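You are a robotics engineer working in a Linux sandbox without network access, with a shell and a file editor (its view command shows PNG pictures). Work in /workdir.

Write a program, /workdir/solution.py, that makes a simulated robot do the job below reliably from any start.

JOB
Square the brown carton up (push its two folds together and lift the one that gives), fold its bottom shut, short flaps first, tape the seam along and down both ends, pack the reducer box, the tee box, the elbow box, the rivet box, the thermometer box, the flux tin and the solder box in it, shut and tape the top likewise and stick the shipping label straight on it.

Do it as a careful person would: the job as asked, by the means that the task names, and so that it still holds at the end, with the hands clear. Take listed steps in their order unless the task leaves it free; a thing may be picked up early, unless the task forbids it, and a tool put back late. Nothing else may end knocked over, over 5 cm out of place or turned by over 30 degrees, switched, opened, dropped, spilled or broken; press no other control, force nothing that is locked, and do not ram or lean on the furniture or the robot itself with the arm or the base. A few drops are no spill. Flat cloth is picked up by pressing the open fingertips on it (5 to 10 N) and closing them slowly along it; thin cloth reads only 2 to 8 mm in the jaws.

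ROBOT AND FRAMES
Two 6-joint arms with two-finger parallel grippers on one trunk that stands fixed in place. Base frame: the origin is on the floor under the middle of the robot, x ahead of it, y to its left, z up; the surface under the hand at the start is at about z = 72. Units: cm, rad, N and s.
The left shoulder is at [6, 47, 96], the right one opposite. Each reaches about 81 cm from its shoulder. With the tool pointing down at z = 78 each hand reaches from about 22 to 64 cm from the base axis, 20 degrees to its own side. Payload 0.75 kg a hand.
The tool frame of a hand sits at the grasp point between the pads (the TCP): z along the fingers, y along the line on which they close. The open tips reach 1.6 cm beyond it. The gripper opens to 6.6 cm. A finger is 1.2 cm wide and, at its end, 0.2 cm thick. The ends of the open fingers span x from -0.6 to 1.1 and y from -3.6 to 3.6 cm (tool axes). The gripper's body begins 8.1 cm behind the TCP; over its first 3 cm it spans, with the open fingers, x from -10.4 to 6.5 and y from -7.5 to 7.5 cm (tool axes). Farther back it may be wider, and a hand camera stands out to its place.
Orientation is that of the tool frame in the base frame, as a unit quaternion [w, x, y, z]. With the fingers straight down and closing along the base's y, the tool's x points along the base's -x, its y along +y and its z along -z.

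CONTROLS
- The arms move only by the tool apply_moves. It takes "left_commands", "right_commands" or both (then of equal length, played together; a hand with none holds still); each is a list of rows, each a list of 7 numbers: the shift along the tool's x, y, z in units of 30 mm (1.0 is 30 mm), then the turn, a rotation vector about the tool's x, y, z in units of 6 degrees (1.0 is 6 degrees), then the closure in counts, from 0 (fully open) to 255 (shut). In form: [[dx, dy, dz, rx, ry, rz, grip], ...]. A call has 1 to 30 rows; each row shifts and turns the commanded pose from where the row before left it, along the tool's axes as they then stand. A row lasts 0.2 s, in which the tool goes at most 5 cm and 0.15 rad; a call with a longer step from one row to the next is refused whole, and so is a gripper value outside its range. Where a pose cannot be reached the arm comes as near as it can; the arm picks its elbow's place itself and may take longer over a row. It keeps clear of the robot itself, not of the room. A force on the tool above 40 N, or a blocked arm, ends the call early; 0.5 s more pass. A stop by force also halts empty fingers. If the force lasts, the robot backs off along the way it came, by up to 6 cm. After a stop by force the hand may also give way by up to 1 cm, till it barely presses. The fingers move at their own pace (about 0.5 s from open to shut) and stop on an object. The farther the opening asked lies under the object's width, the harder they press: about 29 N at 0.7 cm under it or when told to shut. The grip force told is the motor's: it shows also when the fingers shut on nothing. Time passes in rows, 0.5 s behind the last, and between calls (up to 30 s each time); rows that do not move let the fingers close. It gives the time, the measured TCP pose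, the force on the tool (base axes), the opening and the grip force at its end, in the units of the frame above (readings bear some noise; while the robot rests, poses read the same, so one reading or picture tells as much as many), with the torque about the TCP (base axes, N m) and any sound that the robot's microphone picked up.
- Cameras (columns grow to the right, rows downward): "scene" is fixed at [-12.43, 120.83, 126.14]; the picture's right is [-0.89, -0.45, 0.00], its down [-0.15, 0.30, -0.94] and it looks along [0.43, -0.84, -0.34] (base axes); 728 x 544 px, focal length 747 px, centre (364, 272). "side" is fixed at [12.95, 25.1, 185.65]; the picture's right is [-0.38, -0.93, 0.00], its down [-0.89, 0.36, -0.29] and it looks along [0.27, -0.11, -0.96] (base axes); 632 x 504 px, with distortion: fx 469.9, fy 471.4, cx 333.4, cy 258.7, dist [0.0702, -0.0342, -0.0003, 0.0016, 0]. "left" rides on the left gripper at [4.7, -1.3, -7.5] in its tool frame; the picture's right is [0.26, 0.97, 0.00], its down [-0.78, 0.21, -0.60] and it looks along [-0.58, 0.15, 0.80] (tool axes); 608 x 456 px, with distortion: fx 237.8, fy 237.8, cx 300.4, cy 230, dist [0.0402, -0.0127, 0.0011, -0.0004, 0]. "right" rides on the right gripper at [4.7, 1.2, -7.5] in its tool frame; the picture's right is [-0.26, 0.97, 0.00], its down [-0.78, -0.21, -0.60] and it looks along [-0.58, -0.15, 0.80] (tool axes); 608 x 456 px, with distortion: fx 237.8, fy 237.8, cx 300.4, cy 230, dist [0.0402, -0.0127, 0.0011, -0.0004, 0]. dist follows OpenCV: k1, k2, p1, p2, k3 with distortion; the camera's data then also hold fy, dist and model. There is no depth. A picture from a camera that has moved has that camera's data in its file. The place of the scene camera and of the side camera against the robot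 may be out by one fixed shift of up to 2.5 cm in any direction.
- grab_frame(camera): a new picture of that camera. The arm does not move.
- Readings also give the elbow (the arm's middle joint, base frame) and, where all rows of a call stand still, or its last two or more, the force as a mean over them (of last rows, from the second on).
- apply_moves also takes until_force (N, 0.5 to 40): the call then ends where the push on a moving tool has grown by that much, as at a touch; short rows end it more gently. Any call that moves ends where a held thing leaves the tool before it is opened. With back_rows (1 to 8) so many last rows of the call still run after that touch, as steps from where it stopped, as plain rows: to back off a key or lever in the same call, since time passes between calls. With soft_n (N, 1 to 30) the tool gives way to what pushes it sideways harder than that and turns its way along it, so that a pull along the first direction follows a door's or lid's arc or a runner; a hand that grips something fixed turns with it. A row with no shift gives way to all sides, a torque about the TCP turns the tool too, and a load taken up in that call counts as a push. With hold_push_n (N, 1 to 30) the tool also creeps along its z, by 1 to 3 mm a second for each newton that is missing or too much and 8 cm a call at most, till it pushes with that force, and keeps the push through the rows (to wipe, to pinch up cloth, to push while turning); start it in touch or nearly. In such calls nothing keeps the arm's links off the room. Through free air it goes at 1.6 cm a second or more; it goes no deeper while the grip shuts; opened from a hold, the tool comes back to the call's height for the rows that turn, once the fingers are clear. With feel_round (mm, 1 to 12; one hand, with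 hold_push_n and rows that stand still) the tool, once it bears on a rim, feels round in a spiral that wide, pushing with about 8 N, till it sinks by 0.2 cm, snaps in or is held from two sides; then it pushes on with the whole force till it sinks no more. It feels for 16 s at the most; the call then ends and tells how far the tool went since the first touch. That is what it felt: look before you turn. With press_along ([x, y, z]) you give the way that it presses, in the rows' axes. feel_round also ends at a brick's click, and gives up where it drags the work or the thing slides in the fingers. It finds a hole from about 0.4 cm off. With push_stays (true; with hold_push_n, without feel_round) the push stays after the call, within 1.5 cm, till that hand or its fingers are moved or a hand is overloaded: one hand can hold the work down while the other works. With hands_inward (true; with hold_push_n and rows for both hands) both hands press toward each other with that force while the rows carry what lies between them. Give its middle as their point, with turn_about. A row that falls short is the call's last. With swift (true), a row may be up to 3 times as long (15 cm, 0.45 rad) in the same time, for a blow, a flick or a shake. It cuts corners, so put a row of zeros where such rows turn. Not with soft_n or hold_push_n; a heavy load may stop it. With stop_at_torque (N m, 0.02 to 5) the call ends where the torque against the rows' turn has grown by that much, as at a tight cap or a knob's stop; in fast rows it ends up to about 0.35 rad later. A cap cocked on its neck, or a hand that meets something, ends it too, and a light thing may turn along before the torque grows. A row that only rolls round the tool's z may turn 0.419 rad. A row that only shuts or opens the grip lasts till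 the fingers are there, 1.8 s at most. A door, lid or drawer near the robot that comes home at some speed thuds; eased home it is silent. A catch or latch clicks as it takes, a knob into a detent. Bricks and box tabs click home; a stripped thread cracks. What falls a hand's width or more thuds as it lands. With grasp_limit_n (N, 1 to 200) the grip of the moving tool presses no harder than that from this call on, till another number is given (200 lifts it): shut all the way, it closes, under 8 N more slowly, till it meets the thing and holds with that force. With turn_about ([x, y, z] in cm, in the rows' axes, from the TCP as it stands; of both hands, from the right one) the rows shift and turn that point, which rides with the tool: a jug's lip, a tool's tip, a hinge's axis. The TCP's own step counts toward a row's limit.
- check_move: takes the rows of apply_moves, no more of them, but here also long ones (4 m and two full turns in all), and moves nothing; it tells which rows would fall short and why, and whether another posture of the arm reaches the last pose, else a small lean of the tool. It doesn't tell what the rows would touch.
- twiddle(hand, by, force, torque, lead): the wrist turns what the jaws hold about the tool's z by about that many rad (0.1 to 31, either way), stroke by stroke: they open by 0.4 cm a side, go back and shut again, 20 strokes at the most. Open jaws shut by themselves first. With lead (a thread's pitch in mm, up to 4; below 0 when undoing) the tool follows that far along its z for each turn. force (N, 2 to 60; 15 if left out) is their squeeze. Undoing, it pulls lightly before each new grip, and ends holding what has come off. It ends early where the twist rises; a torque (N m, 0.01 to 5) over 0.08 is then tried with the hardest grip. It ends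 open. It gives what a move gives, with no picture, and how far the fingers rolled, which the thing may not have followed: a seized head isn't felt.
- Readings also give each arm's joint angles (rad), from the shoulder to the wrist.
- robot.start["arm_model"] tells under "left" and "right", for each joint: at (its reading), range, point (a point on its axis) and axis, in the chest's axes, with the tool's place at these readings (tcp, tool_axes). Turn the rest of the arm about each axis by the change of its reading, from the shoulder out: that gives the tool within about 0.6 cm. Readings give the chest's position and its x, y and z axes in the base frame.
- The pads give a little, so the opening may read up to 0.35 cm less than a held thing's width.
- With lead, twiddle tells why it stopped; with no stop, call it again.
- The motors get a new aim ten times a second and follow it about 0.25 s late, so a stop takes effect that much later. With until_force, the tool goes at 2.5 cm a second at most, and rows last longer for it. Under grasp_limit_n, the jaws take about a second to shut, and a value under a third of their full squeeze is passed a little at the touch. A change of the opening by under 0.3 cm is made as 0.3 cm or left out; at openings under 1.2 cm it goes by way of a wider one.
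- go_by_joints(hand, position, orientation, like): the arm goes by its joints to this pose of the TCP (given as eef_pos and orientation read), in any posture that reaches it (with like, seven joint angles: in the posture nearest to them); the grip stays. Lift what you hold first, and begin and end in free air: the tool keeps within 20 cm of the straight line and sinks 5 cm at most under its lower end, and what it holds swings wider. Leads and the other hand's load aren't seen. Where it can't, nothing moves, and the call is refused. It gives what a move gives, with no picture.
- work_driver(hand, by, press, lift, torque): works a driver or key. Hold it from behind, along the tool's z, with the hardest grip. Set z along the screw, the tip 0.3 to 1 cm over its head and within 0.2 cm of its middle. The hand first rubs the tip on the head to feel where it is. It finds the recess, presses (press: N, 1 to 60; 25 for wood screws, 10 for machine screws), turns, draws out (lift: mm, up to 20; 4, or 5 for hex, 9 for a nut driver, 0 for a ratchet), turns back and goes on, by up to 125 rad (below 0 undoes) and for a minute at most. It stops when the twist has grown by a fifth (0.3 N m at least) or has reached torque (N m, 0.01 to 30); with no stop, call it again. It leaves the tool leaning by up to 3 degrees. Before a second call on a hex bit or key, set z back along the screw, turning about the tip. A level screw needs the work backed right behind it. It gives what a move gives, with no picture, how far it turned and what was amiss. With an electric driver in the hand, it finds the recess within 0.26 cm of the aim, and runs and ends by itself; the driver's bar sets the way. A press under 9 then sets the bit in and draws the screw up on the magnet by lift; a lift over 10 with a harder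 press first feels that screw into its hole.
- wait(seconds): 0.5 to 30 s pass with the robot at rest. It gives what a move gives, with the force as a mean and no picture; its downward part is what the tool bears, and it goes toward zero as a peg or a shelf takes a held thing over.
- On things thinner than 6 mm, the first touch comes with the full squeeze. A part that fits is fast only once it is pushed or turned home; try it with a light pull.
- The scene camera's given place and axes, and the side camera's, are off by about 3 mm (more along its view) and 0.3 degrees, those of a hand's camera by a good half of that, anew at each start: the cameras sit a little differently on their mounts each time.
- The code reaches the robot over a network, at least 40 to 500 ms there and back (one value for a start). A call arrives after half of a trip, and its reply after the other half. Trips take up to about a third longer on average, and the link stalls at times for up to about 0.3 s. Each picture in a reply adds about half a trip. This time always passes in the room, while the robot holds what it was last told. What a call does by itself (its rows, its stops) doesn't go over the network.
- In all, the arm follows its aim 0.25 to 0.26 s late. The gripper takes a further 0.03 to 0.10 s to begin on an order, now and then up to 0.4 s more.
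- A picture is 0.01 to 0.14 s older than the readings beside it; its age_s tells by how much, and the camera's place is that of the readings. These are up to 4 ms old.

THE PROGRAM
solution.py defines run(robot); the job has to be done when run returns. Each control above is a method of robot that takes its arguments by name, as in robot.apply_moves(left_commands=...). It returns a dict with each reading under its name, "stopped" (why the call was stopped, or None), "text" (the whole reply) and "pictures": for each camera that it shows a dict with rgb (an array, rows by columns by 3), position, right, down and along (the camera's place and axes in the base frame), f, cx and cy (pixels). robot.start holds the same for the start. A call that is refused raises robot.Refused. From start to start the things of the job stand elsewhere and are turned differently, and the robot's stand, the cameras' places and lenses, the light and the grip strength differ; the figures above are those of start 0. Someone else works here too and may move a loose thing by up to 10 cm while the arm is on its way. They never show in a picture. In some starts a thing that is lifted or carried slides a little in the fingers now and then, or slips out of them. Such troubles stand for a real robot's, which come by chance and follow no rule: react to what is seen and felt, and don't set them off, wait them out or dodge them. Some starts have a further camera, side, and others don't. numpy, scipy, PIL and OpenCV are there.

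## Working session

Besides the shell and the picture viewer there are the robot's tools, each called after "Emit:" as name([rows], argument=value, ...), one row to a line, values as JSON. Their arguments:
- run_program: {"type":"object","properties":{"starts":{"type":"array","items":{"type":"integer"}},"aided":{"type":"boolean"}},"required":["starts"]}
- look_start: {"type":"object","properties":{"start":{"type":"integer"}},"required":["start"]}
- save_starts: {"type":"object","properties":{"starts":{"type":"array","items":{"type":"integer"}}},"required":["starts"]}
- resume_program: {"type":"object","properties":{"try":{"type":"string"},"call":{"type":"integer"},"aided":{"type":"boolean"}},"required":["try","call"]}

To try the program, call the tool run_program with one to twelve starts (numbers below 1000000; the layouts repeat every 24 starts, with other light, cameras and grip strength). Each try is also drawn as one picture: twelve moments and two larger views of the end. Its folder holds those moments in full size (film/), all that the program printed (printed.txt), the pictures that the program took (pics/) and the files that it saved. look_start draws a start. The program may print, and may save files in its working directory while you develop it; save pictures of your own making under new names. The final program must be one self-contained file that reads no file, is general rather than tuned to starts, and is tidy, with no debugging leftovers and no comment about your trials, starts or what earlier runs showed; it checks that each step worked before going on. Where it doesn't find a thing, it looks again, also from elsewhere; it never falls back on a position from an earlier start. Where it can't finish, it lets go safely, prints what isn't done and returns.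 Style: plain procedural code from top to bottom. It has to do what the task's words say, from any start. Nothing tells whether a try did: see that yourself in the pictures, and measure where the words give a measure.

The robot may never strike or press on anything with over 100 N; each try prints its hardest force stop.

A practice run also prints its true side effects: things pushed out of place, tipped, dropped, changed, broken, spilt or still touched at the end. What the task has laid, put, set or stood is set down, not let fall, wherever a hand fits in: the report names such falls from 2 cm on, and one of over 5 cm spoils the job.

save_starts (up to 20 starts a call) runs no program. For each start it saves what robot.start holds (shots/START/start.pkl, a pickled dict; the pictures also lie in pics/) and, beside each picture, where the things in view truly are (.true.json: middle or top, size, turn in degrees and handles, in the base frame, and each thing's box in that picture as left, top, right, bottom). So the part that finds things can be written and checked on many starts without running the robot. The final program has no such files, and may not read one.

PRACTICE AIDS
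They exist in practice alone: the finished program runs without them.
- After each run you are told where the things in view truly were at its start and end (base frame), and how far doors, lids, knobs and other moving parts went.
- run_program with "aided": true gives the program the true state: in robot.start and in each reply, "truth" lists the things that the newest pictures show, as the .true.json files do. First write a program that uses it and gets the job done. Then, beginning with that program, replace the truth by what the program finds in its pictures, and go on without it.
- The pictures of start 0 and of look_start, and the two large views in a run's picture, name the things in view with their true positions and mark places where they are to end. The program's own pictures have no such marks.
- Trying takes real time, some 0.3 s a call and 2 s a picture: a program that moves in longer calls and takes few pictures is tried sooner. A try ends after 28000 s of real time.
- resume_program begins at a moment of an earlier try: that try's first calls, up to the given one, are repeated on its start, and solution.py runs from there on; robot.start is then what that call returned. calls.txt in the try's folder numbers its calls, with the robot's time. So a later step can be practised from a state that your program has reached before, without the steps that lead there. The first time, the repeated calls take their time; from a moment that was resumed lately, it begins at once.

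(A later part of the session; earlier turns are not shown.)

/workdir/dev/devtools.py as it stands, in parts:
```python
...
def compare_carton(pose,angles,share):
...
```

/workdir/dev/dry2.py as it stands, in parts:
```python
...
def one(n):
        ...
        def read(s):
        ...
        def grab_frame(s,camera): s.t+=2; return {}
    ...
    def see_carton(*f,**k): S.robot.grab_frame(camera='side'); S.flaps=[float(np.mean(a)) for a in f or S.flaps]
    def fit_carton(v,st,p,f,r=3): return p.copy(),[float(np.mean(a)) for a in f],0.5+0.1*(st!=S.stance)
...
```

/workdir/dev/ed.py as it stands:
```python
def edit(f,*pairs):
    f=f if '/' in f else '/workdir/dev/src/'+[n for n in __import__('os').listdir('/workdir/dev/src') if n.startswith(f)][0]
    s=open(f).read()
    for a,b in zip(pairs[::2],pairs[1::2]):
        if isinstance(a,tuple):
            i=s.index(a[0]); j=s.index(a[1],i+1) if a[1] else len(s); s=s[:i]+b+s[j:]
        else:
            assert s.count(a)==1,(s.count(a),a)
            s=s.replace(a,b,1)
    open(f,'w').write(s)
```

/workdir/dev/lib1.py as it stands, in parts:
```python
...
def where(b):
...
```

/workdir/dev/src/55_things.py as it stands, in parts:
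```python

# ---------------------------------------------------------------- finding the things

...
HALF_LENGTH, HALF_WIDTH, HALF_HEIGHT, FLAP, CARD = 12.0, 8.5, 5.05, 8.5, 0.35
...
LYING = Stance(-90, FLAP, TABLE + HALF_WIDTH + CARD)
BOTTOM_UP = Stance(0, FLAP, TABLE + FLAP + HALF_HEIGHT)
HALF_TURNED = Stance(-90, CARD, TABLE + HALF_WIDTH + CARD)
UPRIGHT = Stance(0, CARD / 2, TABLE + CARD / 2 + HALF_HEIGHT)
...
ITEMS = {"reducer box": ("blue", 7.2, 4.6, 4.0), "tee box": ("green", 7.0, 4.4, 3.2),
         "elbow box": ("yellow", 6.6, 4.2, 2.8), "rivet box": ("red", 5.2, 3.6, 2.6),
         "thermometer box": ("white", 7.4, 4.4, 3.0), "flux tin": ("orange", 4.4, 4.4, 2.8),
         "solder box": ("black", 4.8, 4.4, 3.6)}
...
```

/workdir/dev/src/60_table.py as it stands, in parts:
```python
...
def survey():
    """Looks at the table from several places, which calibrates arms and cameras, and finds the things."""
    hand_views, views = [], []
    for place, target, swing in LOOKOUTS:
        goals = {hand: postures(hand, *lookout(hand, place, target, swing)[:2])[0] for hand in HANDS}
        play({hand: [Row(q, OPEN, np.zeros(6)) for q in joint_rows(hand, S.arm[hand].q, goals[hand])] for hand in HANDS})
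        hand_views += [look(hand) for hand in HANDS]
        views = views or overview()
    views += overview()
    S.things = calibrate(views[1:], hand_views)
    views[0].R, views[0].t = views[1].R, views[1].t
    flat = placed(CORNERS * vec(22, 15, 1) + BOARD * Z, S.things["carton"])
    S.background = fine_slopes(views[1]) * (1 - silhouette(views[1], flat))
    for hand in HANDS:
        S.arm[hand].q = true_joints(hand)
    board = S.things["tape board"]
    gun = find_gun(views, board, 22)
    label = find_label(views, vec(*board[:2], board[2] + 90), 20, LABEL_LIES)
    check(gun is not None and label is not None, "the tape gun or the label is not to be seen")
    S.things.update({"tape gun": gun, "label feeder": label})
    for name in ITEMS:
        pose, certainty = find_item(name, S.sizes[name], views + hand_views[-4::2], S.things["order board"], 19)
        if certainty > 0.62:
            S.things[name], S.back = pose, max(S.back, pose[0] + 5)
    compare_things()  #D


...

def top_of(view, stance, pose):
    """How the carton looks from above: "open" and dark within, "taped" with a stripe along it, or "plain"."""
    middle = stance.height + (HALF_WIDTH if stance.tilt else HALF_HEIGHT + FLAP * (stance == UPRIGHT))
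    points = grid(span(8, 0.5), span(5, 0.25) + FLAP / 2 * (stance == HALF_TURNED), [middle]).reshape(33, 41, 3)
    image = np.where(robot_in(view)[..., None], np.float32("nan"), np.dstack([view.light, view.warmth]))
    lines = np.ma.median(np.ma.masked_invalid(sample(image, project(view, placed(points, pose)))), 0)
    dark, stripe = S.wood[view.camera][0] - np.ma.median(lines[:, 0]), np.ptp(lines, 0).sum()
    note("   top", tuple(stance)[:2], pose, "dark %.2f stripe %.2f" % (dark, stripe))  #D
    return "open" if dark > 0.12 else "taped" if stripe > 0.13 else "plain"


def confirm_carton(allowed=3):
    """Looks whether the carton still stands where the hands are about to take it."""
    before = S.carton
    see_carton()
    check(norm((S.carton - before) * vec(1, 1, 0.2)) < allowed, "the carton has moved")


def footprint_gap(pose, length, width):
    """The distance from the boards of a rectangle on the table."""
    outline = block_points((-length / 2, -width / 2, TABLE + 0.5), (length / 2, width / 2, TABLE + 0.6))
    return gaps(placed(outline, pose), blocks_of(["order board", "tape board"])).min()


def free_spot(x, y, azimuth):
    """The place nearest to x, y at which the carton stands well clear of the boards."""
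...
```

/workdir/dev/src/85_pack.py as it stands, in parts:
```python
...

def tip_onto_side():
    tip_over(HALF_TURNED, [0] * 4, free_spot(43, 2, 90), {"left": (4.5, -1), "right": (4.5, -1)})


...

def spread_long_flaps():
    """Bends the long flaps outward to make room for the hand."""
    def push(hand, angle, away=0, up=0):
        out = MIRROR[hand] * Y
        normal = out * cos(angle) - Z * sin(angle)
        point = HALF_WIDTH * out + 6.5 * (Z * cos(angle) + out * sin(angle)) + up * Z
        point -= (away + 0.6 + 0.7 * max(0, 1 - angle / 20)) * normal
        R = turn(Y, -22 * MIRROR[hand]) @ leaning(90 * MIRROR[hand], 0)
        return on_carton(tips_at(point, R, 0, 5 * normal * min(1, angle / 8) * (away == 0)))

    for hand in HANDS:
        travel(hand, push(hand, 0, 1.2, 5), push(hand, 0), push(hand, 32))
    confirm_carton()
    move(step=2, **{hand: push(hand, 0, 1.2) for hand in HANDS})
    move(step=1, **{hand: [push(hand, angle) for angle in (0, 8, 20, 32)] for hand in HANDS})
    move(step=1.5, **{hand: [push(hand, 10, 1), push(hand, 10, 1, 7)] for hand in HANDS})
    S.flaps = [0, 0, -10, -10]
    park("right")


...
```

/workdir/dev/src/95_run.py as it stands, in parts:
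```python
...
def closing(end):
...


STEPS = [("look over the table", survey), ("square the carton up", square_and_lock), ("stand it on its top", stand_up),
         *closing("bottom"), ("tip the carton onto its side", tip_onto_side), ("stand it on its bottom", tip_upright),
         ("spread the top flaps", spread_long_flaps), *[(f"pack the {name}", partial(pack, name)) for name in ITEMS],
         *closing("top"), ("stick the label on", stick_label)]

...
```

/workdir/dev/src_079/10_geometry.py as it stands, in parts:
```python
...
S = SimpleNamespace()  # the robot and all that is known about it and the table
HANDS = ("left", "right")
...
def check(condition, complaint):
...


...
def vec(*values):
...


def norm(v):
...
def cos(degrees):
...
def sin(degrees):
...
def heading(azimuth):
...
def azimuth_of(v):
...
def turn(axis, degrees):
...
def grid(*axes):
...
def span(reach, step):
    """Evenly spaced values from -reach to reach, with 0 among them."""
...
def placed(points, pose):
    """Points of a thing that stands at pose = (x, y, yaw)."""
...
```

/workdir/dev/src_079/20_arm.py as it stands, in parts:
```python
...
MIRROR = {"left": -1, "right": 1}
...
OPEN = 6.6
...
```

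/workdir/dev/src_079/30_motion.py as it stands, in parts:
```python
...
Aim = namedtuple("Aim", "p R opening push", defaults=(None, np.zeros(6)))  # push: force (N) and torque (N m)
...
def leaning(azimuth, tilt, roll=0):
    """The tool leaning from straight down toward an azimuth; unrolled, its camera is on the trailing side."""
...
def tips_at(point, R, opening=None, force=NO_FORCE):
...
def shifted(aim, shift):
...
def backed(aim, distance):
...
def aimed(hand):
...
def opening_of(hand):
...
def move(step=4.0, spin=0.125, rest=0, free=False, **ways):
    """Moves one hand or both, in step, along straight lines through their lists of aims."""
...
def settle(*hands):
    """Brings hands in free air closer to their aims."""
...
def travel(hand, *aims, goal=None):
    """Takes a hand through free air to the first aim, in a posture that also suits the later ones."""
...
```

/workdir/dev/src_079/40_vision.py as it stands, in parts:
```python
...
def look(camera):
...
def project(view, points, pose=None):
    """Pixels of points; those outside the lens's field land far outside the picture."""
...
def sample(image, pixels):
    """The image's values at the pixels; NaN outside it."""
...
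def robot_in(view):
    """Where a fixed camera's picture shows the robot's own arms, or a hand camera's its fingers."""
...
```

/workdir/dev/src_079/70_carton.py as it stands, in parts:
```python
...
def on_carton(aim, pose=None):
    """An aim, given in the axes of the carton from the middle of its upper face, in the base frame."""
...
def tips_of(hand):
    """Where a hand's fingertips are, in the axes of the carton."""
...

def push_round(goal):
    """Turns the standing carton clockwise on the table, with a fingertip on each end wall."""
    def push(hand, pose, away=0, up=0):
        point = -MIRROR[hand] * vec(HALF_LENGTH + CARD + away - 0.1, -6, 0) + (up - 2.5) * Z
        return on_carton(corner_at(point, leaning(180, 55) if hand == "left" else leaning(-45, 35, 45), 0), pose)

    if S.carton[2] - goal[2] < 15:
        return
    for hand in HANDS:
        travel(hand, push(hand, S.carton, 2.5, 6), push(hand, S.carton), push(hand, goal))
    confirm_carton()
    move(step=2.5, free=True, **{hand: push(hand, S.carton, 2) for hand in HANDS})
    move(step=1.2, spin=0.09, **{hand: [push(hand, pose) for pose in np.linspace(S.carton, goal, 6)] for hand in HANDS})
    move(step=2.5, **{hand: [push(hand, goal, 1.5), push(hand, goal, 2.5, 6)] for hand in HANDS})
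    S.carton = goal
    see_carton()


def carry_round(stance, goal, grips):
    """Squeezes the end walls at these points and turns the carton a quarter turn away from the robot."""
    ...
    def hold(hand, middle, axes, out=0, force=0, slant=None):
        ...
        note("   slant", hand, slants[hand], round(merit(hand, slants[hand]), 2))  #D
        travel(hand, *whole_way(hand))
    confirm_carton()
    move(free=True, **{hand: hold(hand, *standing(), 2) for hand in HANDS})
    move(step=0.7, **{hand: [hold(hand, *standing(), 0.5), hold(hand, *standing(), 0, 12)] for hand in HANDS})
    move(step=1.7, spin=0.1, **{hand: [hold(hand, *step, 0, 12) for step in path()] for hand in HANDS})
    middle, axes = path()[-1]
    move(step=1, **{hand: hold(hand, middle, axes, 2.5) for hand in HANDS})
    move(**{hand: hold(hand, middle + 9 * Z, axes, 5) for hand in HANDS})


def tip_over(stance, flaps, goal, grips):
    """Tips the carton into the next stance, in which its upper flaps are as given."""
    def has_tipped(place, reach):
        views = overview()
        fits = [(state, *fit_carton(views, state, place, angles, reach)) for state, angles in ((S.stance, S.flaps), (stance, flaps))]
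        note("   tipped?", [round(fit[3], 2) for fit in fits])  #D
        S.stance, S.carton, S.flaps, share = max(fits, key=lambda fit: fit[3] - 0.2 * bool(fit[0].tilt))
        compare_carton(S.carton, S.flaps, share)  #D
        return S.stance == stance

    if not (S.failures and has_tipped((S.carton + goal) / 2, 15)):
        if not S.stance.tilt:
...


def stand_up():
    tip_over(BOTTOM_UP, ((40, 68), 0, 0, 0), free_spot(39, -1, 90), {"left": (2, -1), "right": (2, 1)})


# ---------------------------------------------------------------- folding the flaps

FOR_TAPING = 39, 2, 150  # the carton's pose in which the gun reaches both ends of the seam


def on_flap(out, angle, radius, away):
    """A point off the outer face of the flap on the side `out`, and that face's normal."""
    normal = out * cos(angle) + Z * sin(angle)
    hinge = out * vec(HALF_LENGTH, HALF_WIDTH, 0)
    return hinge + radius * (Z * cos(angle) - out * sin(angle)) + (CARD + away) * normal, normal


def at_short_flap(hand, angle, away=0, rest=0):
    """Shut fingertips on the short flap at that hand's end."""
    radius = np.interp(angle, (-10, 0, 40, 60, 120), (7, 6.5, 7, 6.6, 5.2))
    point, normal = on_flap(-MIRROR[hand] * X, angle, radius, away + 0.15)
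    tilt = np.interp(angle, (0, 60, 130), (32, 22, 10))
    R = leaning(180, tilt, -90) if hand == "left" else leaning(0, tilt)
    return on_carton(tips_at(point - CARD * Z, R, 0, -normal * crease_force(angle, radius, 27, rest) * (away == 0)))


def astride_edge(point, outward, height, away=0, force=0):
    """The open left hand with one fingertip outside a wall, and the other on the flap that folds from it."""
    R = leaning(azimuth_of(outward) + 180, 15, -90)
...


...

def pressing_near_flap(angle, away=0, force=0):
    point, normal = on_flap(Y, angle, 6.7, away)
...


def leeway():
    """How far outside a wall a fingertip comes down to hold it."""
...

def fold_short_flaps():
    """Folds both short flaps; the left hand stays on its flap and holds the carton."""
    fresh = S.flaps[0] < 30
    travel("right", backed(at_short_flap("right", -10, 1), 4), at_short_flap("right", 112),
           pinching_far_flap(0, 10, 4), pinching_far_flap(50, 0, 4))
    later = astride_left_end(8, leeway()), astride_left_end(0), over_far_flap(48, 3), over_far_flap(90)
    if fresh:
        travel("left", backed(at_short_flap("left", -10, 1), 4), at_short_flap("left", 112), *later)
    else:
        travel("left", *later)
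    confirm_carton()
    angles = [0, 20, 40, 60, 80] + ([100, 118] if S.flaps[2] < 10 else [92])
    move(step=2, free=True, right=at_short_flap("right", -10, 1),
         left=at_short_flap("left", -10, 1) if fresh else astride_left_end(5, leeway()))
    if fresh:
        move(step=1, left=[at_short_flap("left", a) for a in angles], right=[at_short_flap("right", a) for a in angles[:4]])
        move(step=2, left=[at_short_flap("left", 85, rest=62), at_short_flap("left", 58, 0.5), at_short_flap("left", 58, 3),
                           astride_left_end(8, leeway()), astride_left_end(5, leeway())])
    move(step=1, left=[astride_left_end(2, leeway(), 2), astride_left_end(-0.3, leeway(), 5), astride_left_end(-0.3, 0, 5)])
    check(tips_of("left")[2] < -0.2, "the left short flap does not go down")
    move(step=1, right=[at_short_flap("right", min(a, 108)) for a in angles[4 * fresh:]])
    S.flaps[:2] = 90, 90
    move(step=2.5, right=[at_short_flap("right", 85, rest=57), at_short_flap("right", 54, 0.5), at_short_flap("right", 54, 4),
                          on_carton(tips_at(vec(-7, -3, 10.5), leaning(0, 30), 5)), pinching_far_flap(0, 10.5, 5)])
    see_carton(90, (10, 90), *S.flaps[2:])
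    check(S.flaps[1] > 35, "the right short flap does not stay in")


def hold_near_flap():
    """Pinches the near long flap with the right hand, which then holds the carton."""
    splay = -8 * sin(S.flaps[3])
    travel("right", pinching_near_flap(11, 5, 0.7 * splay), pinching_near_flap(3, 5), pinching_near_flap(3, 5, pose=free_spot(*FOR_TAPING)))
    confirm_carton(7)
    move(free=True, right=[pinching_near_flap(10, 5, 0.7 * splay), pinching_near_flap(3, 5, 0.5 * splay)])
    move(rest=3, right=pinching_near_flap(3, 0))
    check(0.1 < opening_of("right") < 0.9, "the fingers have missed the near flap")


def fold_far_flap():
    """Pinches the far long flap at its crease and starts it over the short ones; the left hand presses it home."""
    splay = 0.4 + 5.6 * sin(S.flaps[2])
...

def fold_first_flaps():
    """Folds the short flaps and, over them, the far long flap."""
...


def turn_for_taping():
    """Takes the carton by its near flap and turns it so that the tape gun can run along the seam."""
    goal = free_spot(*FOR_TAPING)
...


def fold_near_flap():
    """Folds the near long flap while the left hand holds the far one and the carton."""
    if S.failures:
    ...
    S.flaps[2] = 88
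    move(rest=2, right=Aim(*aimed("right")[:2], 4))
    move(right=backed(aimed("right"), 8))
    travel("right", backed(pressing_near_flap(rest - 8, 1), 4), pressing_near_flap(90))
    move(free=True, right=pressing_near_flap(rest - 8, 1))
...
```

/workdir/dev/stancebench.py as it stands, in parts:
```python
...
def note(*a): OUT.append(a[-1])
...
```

```bash
cd /workdir/dev; cat > /tmp/e2.py <<'EOF'
exec(open('ed.py').read())
edit('60', ('def top_of(', 'def confirm_carton('), '''def top_of(view, stance, pose):
    """How the carton looks from above: "open" and dark within, "taped" with a stripe along it, or "plain"."""
    height = stance.height + (HALF_WIDTH if stance.tilt else HALF_HEIGHT + FLAP * (stance == UPRIGHT))
    points = placed(grid(span(9, 0.5), span(5.5, 0.5) + FLAP / 2 * (stance == HALF_TURNED), [height]), pose)
    image = cv2.GaussianBlur(np.dstack([view.light, view.warmth]), (0, 0), 1.5)
    colours = sample(np.where(robot_in(view)[..., None], np.float32("nan"), image), project(view, points))
    colours = colours[np.isfinite(colours[:, 0])]
    if len(colours) < 0.2 * len(points):
        return "hidden"
    dark, spread = S.wood[view.camera][0] - colours[:, 0].mean(), np.ptp(np.percentile(colours, (10, 90), 0), 0).sum()
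    note("   top", tuple(stance)[:2], pose, "dark %.2f spread %.2f" % (dark, spread))  #D
    return "open" if dark > 0.15 else "taped" if spread > 0.13 else "plain"


def see_stance(choices):
    """Finds the carton after a turn. Its outline is much the same any way up, so the choices go by its top."""
    view = look(S.overview)
    fits = {top: fit_carton([view], stance, S.carton, flaps, 15 if S.failures else 9) for top, (stance, flaps) in choices.items()}
    top = max(fits, key=lambda top: fits[top][2] + (top_of(view, choices[top][0], fits[top][0]) == top))
    note("   STANCE", top, [round(fit[2], 2) for fit in fits.values()]); compare_carton(*fits[top])  #D
    check(fits[top][2] > 0.25, "the carton is not where it should be")
    S.stance, (S.carton, S.flaps, _) = choices[top][0], fits[top]


''')
edit('70', '''    move(**{hand: hold(hand, middle + 9 * Z, axes, 5) for hand in HANDS})
''', '''    move(**{hand: hold(hand, middle + 9 * Z, axes, 5) for hand in HANDS})
    S.carton = goal
''', ('def tip_over(', '# ------'), '''def stand_up():
    """Stands the lying tube on its top flaps."""
    stances = {"plain": (LYING, S.flaps), "open": (BOTTOM_UP, ((40, 68), 0, 0, 0))}
    if S.failures:
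        see_stance(stances)
    if S.stance == LYING:
        carry_round(BOTTOM_UP, free_spot(39, -1, 90), {"left": (2, -1), "right": (2, 1)})
        see_stance(stances)
    check(S.stance == BOTTOM_UP, "the carton does not stand up")


def turn_over():
    """Tips the carton onto its side, and on onto its taped bottom."""
    stances = {"taped": (BOTTOM_UP, [90] * 4), "plain": (HALF_TURNED, [0] * 4), "open": (UPRIGHT, [0] * 4)}
    if S.failures:
        see_stance(stances)
    if S.stance == BOTTOM_UP:
        push_round(vec(*S.carton[:2], 90))
        carry_round(HALF_TURNED, free_spot(43, 2, 90), dict.fromkeys(HANDS, (4.5, -1)))
        see_stance(stances)
    if S.stance == HALF_TURNED:
        carry_round(UPRIGHT, free_spot(*FOR_PACKING), dict.fromkeys(HANDS, (2.5, 0)))
        see_stance(stances)
    check(S.stance == UPRIGHT, "the carton does not tip over")


''', '''def push_round(goal):''', '''FOR_TAPING, FOR_PACKING = (39, 2, 150), (37, 5, 90)  # the carton's poses that suit the gun, and the left hand


def push_round(goal):''', '''FOR_TAPING = 39, 2, 150  # the carton's pose in which the gun reaches both ends of the seam

''', '''def roles():
    """The hand that holds the carton and the one that folds its far flap.

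    The tube stays a little out of square, so that flap clears the short ones better at one end. Turned over, the ends swap.
    """
    return HANDS if S.stance == BOTTOM_UP else HANDS[::-1]


def from_side(hand, tilt, roll=0, swing=0):
    """The axes of a hand that leans along the seam from its own end of the carton."""
    return leaning(90 - MIRROR[hand] * (90 + swing), tilt, MIRROR[hand] * roll)

''',
'''    R = leaning(180, tilt, -90) if hand == "left" else leaning(0, tilt)
''', '''    R = from_side(hand, tilt, 90 * (hand == roles()[0]))
''',
('def astride_edge(', 'def pressing_near_flap('), '''def astride_edge(hand, point, outward, height, away, force):
    """An open hand with one fingertip outside a wall, and the other on the flap that folds from it."""
    R = leaning(azimuth_of(outward) + 180, 15, 90 * MIRROR[hand])
    middle = point + (away - OPEN / 2 * cos(15)) * outward + (height - OPEN / 2 * sin(15)) * Z
    return on_carton(tips_at(middle, R, OPEN, -force * Z))


def astride_end(height, away=0, force=0):
    hand = roles()[0]
    return astride_edge(hand, vec(-MIRROR[hand] * (HALF_LENGTH + CARD), 1.5, 0), -MIRROR[hand] * X, height, away, force)


def astride_far_side(height, away=0, force=0):
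    return astride_edge("left", vec(1, -HALF_WIDTH - CARD, 0), -Y, height, away, force)


def pinching_far_flap(angle, radius, opening, inward=0, force=0, along=7):
    """The folding hand's fingers on both faces of the far flap."""
    hand, fold = roles()[1], turn(-X, angle)
    point = vec(-MIRROR[hand] * along, -HALF_WIDTH, 0) + fold @ vec(0, inward - CARD / 2, radius)
    return on_carton(tips_at(point, fold @ from_side(hand, np.interp(radius, (4.5, 10), (15, 30))), opening, -force * Z))


def over_far_flap(angle, up=0, force=6):
    """The holding fingers' flank on the far flap's edge, which it pushes straight down, so that the carton does not slide."""
    hand, edge, face = roles()[0], on_flap(-Y, angle, FLAP, 0)[0], on_flap(-Y, angle, FLAP - 2.2, 0)[0]
    R = from_side(hand, 58, swing=20)
    tip = vec(-7.5 * MIRROR[hand], edge[1] - 2.2, max(edge[2] - 0.5, face[2]) + up)
    return on_carton(tips_at(tip - 0.6 * R[:, 0], R, 0, -force * Z * (up == 0)))


def pinching_near_flap(hand, height, opening, outward=0, force=0, pose=None):
    point = vec(-7 * MIRROR[hand], HALF_WIDTH + CARD / 2 + outward, height)
    return on_carton(tips_at(point, from_side(hand, 20), opening, -force * Z), pose)


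''',
('def fold_short_flaps(', 'def fold_first_flaps('), '''def fold_short_flaps():
    """Folds both short flaps; the holding hand stays on its flap."""
    holder, folder = roles()
    first, second = partial(at_short_flap, holder), partial(at_short_flap, folder)
    fresh = S.flaps[HANDS.index(holder)] < 30
    travel(folder, backed(second(-10, 1), 4), second(112), pinching_far_flap(0, 10, 4), pinching_far_flap(50, 0, 4))
    travel(holder, *[backed(first(-10, 1), 4), first(112)][:2 * fresh], astride_end(8, leeway()), astride_end(0),
           over_far_flap(48, 3), over_far_flap(90))
    confirm_carton()
    angles = [0, 20, 40, 60, 80] + ([100, 118] if S.flaps[2] < 10 else [92])
    move(step=2, free=True, **{folder: second(-10, 1), holder: first(-10, 1) if fresh else astride_end(5, leeway())})
    if fresh:
        move(step=1, **{holder: [first(a) for a in angles], folder: [second(a) for a in angles[:4]]})
        move(step=2, **{holder: [first(85, rest=62), first(58, 0.5), first(58, 3), astride_end(8, leeway()), astride_end(5, leeway())]})
    move(step=1, **{holder: [astride_end(2, leeway(), 2), astride_end(-0.3, leeway(), 5), astride_end(-0.3, 0, 5)]})
    check(tips_of(holder)[2] < -0.2, f"the {holder} short flap does not go down")
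    move(step=1, **{folder: [second(min(a, 108)) for a in angles[4 * fresh:]]})
    S.flaps[:2] = 90, 90
    between = on_carton(tips_at(vec(-7 * MIRROR[folder], -3, 10.5), from_side(folder, 30), 5))
    move(step=2.5, **{folder: [second(85, rest=57), second(54, 0.5), second(54, 4), between, pinching_far_flap(0, 10.5, 5)]})
    see_carton(*[90 if hand == holder else (10, 90) for hand in HANDS], *S.flaps[2:])
    check(min(S.flaps[:2]) > 35, f"the {folder} short flap does not stay in")


def hold_near_flap(hand, goal=None):
    """Pinches the near long flap, by which the hand then holds the carton or takes it to a goal."""
    pinching, splay = partial(pinching_near_flap, hand), -8 * sin(S.flaps[3])
    travel(hand, pinching(11, 5, 0.7 * splay), pinching(3, 5), pinching(3, 5, pose=goal))
    confirm_carton(7)
    move(free=True, **{hand: [pinching(10, 5, 0.7 * splay), pinching(3, 5, 0.5 * splay)]})
    move(rest=3, **{hand: pinching(3, 0)})
    check(0.1 < opening_of(hand) < 0.9, "the fingers have missed the near flap")


def let_go(hand):
    move(rest=2, **{hand: Aim(*aimed(hand)[:2], 4)})
    move(**{hand: backed(aimed(hand), 8)})


def fold_far_flap():
    """Pinches the far long flap at its crease and starts it over the short ones; the other hand presses it home."""
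    holder, folder = roles()
    splay = 0.4 + 5.6 * sin(S.flaps[2])
    move(step=2.5, free=True, **{folder: [pinching_far_flap(0, 10.5, 5, splay), pinching_far_flap(0, 7, 5, splay),
                                          pinching_far_flap(0, 4, 4, 0.4)]})
    settle(folder)
    move(step=1, **{folder: pinching_far_flap(0, -0.2, 2.6, 0.4, 4)})
    move(rest=3, **{folder: pinching_far_flap(0, -0.2, 0, force=4)})
    check(0.1 < opening_of(folder) < 0.6 and tips_of(folder)[2] < 0.9, "the fingers have missed the far flap")
    move(step=0.5, spin=0.08, **{folder: [pinching_far_flap(angle, -0.2, 0, force=3) for angle in (20, 40, 51)]})
    check(opening_of(folder) < 1.2, "the far flap jams on the short ones")
    S.flaps[:3] = 90, 90, 48
    move(step=2.5, **{holder: [astride_end(2, 0.8), astride_end(11, 0.8)]})
    move(free=True, **{holder: over_far_flap(50, 4)})
    move(step=0.7, **{holder: [over_far_flap(50, 0.5), over_far_flap(54)]})
    move(rest=2, **{folder: pinching_far_flap(50, 0.3, 1.4)})
    out = [pinching_far_flap(51, radius, opening, along=along)
           for radius, opening, along in ((1.7, 1.6, 7.4), (3, 2.6, 7.8), (4.8, 4, 8.3), (5, 4, 17))]
    move(step=1.5, **{folder: out + [shifted(out[-1], 8 * Z - 2 * MIRROR[folder] * heading(S.carton[2]))]})
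    S.flaps[2] = 54
    hold_near_flap(folder)
    move(step=0.8, **{holder: [over_far_flap(65), over_far_flap(78, force=8), over_far_flap(92, force=13)]})
    check(tips_of(holder)[2] < 2, "the far flap does not go down")
    move(step=1.5, **{holder: [over_far_flap(70, 0.3), over_far_flap(48, 0.5), over_far_flap(48, 4)]})
    let_go(folder)
    move(**{hand: shifted(aimed(hand), vec(0, -12 * MIRROR[hand], 4)) for hand in HANDS})


''',
('def turn_for_taping(', 'def fold_near_flap('), '''def slide_carton(goal):
    """Takes the carton by its near flap, with the right hand, to a pose on the table."""
    hold_near_flap("right", goal)
    way = [pinching_near_flap("right", 3.2, 0, pose=pose) for pose in np.linspace(S.carton, goal, 6)[1:]]
    move(step=1.5, spin=0.09, right=way + [pinching_near_flap("right", 3, 0, force=3, pose=goal)])
    S.carton = goal


''', '    turn_for_taping()\n', '    slide_carton(free_spot(*FOR_TAPING))\n',
'''    move(rest=2, right=Aim(*aimed("right")[:2], 4))
    move(right=backed(aimed("right"), 8))
''', '''    let_go("right")
''',
'"""Folds the near long flap while the left hand holds the far one and the carton."""', '"""Turns the carton for the gun, and folds the near long flap while the left hand holds the far one."""')
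edit('85', ('def tip_onto_side', 'def spread_long_flaps'), '',
'''    for hand in HANDS:
        travel(hand, push(hand, 0, 1.2, 5)''', '''    spot = free_spot(*FOR_PACKING)
    if norm((S.carton - spot) * vec(1, 1, 0.3)) > 4:
        slide_carton(spot)
        let_go("right")
    for hand in HANDS[::-1]:
        travel(hand, push(hand, 0, 1.2, 5)''')
edit('95', '''("tip the carton onto its side", tip_onto_side), ("stand it on its bottom", tip_upright),
         ("spread the top flaps", spread_long_flaps), *[(f"pack the {name}", partial(pack, name)) for name in ITEMS],
         *closing("top")''', '''("turn the carton over", turn_over), ("spread the top flaps", spread_long_flaps),
         *[(f"pack the {name}", partial(pack, name)) for name in ITEMS],
         *closing("top")''')
EOF
python3 /tmp/e2.py
cat >> drystubs.py <<'EOF'
_carry=G['carry_round']; _st=[None]
def _carry_round(st,goal,grips): _carry(st,goal,grips); _st[0]=st
def _see_stance(ch):
    S.robot.grab_frame(camera='side'); st=_st[0] or S.stance
    if os.environ.get('TOPPLE') and st==g.HALF_TURNED: st=g.UPRIGHT; S.carton=S.carton+(3,0,0)
    S.stance=st; S.flaps=[float(np.mean(a)) for a in dict(ch.values())[st]]
G.update(carry_round=_carry_round,see_stance=_see_stance)
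EOF
python3 build.py; cat build.py | head -40; (OMP_NUM_THREADS=1 python3 dry2.py 3 7 16 > /tmp/d0.txt 2>&1 & TOPPLE=1 OMP_NUM_THREADS=1 python3 dry2.py 11 20 5 > /tmp/d1.txt 2>&1; wait); cat /tmp/d0.txt /tmp/d1.txt
```

```text
2454 lines
# build.py [stop_at | final]
import glob,sys,re
src=''.join(open(f).read()+'\n' for f in sorted(glob.glob('/workdir/dev/src/*.py')))
src=re.sub(r'\n{4,}','\n\n\n',src).rstrip()+'\n'
arg=sys.argv[1] if len(sys.argv)>1 else '99'
if arg=='final': out=''.join(l for l in src.splitlines(True) if not l.rstrip().endswith('#D'))
else: out=src+open('/workdir/dev/devtools.py').read()+f'STOP_AT={arg}\n'
open('/workdir/solution.py','w').write(out); compile(out,'solution.py','exec'); print(len(out.splitlines()),'lines')
The label lies 0 degrees off the carton's edges.
The carton is packed, taped and labelled.
== 3 time 883 cpu 8
  HOP lock_square:1449 left
  HOP carry_round:1529 right
  HOP fold_short_flaps:1649 right
  HOP fold_short_flaps:1650 left
  HOP take_gun:1868 right
  HOP seam_is_taped:2009 right
  HOP push_round:1485 left
  HOP carry_round:1529 right
  CLEAR carry_round:1533 right tape gun 0.0
  CLEAR carry_round:1535 right tape gun -0.3
  HOP spread_long_flaps:2055 right
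  HOP spread_long_flaps:2055 left
  HOP take_gun:1868 right
  CLEAR lay_label:2235 right tape gun 0.3
  HOP park:1142 right
The label lies 0 degrees off the carton's edges.
The carton is packed, taped and labelled.
== 7 time 873 cpu 8
  HOP lock_square:1449 left
  HOP carry_round:1529 right
  HOP fold_short_flaps:1649 right
  HOP fold_short_flaps:1650 left
  HOP take_gun:1868 right
  HOP seam_is_taped:2009 right
  HOP push_round:1485 left
  HOP carry_round:1529 right
  HOP spread_long_flaps:2055 right
  HOP spread_long_flaps:2055 left
  CLEAR pack:2158 left order board 0.1
  HOP take_gun:1868 right
  BODY take_label:2214 right [21.8 -32.2 85.7] 5.5
  HOP park:1142 right
The label lies 0 degrees off the carton's edges.
The carton is packed, taped and labelled.
== 16 time 875 cpu 8
  CLEAR square_up:1379 left flux tin 0.2
  CLEAR square_up:1379 left order board 0.1
  CLEAR square_up:1382 left flux tin 0.2
  CLEAR square_up:1382 left order board 0.1
  CLEAR square_up:1383 left flux tin 0.2
  CLEAR square_up:1383 left order board 0.1
  CLEAR lift:1369 left flux tin 0.2
  CLEAR lift:1369 left order board 0.1
  CLEAR lift:1369 left flux tin 0.2
  CLEAR lift:1369 left order board 0.1
  CLEAR lift:1369 left flux tin 0.3
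  CLEAR lift:1369 left order board 0.2
  HOP lock_square:1449 left
  HOP carry_round:1529 right
  HOP fold_short_flaps:1649 right
  HOP fold_short_flaps:1650 left
  HOP take_gun:1868 right
  HOP seam_is_taped:2009 right
  HOP push_round:1485 left
  HOP carry_round:1529 right
  CLEAR carry_round:1535 right tape gun -0.6
  HOP spread_long_flaps:2055 right
  HOP spread_long_flaps:2055 left
  HOP take_gun:1868 right
  HOP park:1142 right
The label lies 0 degrees off the carton's edges.
The carton is packed, taped and labelled.
== 11 time 874 cpu 8
  HOP lock_square:1449 left
  HOP carry_round:1529 right
  HOP fold_short_flaps:1649 right
  HOP fold_short_flaps:1650 left
  HOP take_gun:1868 right
  HOP seam_is_taped:2009 right
  HOP push_round:1485 left
  HOP carry_round:1529 right
  HOP hold_near_flap:1671 right
  HOP spread_long_flaps:2055 left
  CLEAR hover_over:2125 left fixed -0.8
  CLEAR pack:2157 left fixed -4.5
  CLEAR pack:2158 left fixed -4.9
  CLEAR pack:2159 left fixed -2.2
  CLEAR pack:2163 left fixed -1.8
  MARGIN left 0.04 [0.6 1 0.8 -0.4 1.3 -1.2] [0.6 0.5 0.2 -0.6 1.2 -1.4] [1 1.1 1.4 -0.2 1.7 -0.2]
  STRETCH hover_over:2125 left 0.23
  CLEAR hover_over:2125 left fixed -1.1
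  CLEAR pack:2157 left fixed -2.2
  CLEAR pack:2158 left fixed -2.7
  CLEAR pack:2159 left fixed -1.1
  STRETCH pack:2163 left 0.23
  CLEAR pack:2163 left fixed 0.3
  CLEAR pack:2158 left order board 0.0
  HOP take_gun:1868 right
  HOP park:1142 right
The label lies 0 degrees off the carton's edges.
The carton is packed, taped and labelled.
== 20 time 873 cpu 8
  HOP lock_square:1449 left
  HOP carry_round:1529 right
  HOP fold_short_flaps:1649 right
  HOP fold_short_flaps:1650 left
  HOP take_gun:1868 right
  HOP seam_is_taped:2009 right
  HOP push_round:1485 left
  HOP carry_round:1529 right
  HOP hold_near_flap:1671 right
  HOP spread_long_flaps:2055 left
  HOP take_gun:1868 right
  HOP park:1142 right
The label lies 0 degrees off the carton's edges.
The carton is packed, taped and labelled.
== 5 time 873 cpu 8
  HOP lock_square:1449 left
  HOP carry_round:1529 right
  HOP fold_short_flaps:1649 right
  HOP fold_short_flaps:1650 left
  HOP take_gun:1868 right
  HOP seam_is_taped:2009 right
  HOP push_round:1485 left
  HOP carry_round:1529 right
  HOP hold_near_flap:1671 right
  HOP spread_long_flaps:2055 left
  MARGIN left 0.07 [-0.1 0.3 2.1 0.1 0.3 -0.1] [-0.1 -0 1.1 -0.6 0.1 -0.5] [1 1 2.1 0.4 1.6 2.9]
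  SINGULAR pack:2158 left 0.07
  SINGULAR pack:2159 left 0.07
  HOP take_gun:1868 right
  BODY take_label:2214 right [21.6 -38.2 85.7] 5.3
  HOP park:1142 right
```

```bash
cd /workdir/runs; for d in 06[4-9]_* 07[0-9]_*; do f=$(ls -tr $d/v/*.png 2>/dev/null | head -1); echo "$d $(stat -c %y $d | cut -c12-19) first=$([ -n "$f" ] && stat -c %y $f | cut -c12-19) calls=$(wc -l < $d/calls.txt)"; done | awk '{print}' | tail -62 | cut -c1-60 | paste - -
```

```text
064_start1 16:59:15 first= calls=21	064_start11 16:58:17 first= calls=21
064_start14 16:59:13 first= calls=21	064_start17 16:59:15 first= calls=21
064_start22 16:59:12 first= calls=21	064_start3 16:58:14 first= calls=21
064_start5 16:58:18 first= calls=21	064_start8 16:58:24 first= calls=21
065_start16 17:36:21 first=17:34:07 calls=34	065_start22 17:36:02 first=17:34:06 calls=35
065_start4 17:39:34 first=17:34:06 calls=98	065_start8 17:38:47 first=17:34:07 calls=77
066_start16 17:53:19 first=17:50:34 calls=36	066_start22 17:54:12 first=17:50:35 calls=61
066_start4 17:54:35 first=17:50:35 calls=60	066_start8 17:54:42 first=17:50:35 calls=59
067_start15 18:04:23 first=18:00:10 calls=71	067_start16 18:06:04 first=18:00:12 calls=94
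067_start2 18:06:10 first=18:00:06 calls=104	067_start8 18:02:34 first=18:00:06 calls=39
068_start15 18:26:14 first=18:20:08 calls=89	068_start16 18:26:21 first=18:20:07 calls=90
068_start2 18:26:04 first=18:20:07 calls=89	068_start8 18:26:03 first=18:20:07 calls=84
069_start8 18:32:54 first=18:31:58 calls=73	070_start15 19:14:22 first=18:40:11 calls=405
070_start16 18:46:43 first=18:40:11 calls=93	070_start2 18:45:38 first=18:40:11 calls=81
070_start8 18:45:39 first=18:40:11 calls=80	071_start16 20:01:08 first=19:41:43 calls=257
071_start2 19:53:42 first=19:41:44 calls=169	071_start23 19:54:03 first=19:41:43 calls=175
071_start8 19:54:28 first=19:41:43 calls=163	072_start11 20:51:58 first=20:22:37 calls=432
072_start16 20:50:36 first=20:22:37 calls=382	072_start2 20:43:32 first=20:22:38 calls=302
072_start5 20:44:52 first=20:22:38 calls=317	073_start5 21:15:22 first=21:12:02 calls=277
074_start5 21:23:54 first=21:17:28 calls=372	075_start5 21:34:53 first=21:29:21 calls=298
076_start5 21:59:21 first=21:48:01 calls=413	077_start5 22:07:48 first=22:03:14 calls=282
078_start11 22:25:32 first=22:10:11 calls=255	078_start16 22:33:29 first=22:10:10 calls=400
078_start20 22:38:46 first=22:10:13 calls=466	078_start7 22:34:06 first=22:10:11 calls=428
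079_start27 23:37:15 first=23:01:58 calls=556	079_start31 23:28:37 first=23:01:57 calls=469
079_start35 23:22:32 first=23:01:56 calls=343	079_start40 23:35:26 first=23:01:58 calls=539
```

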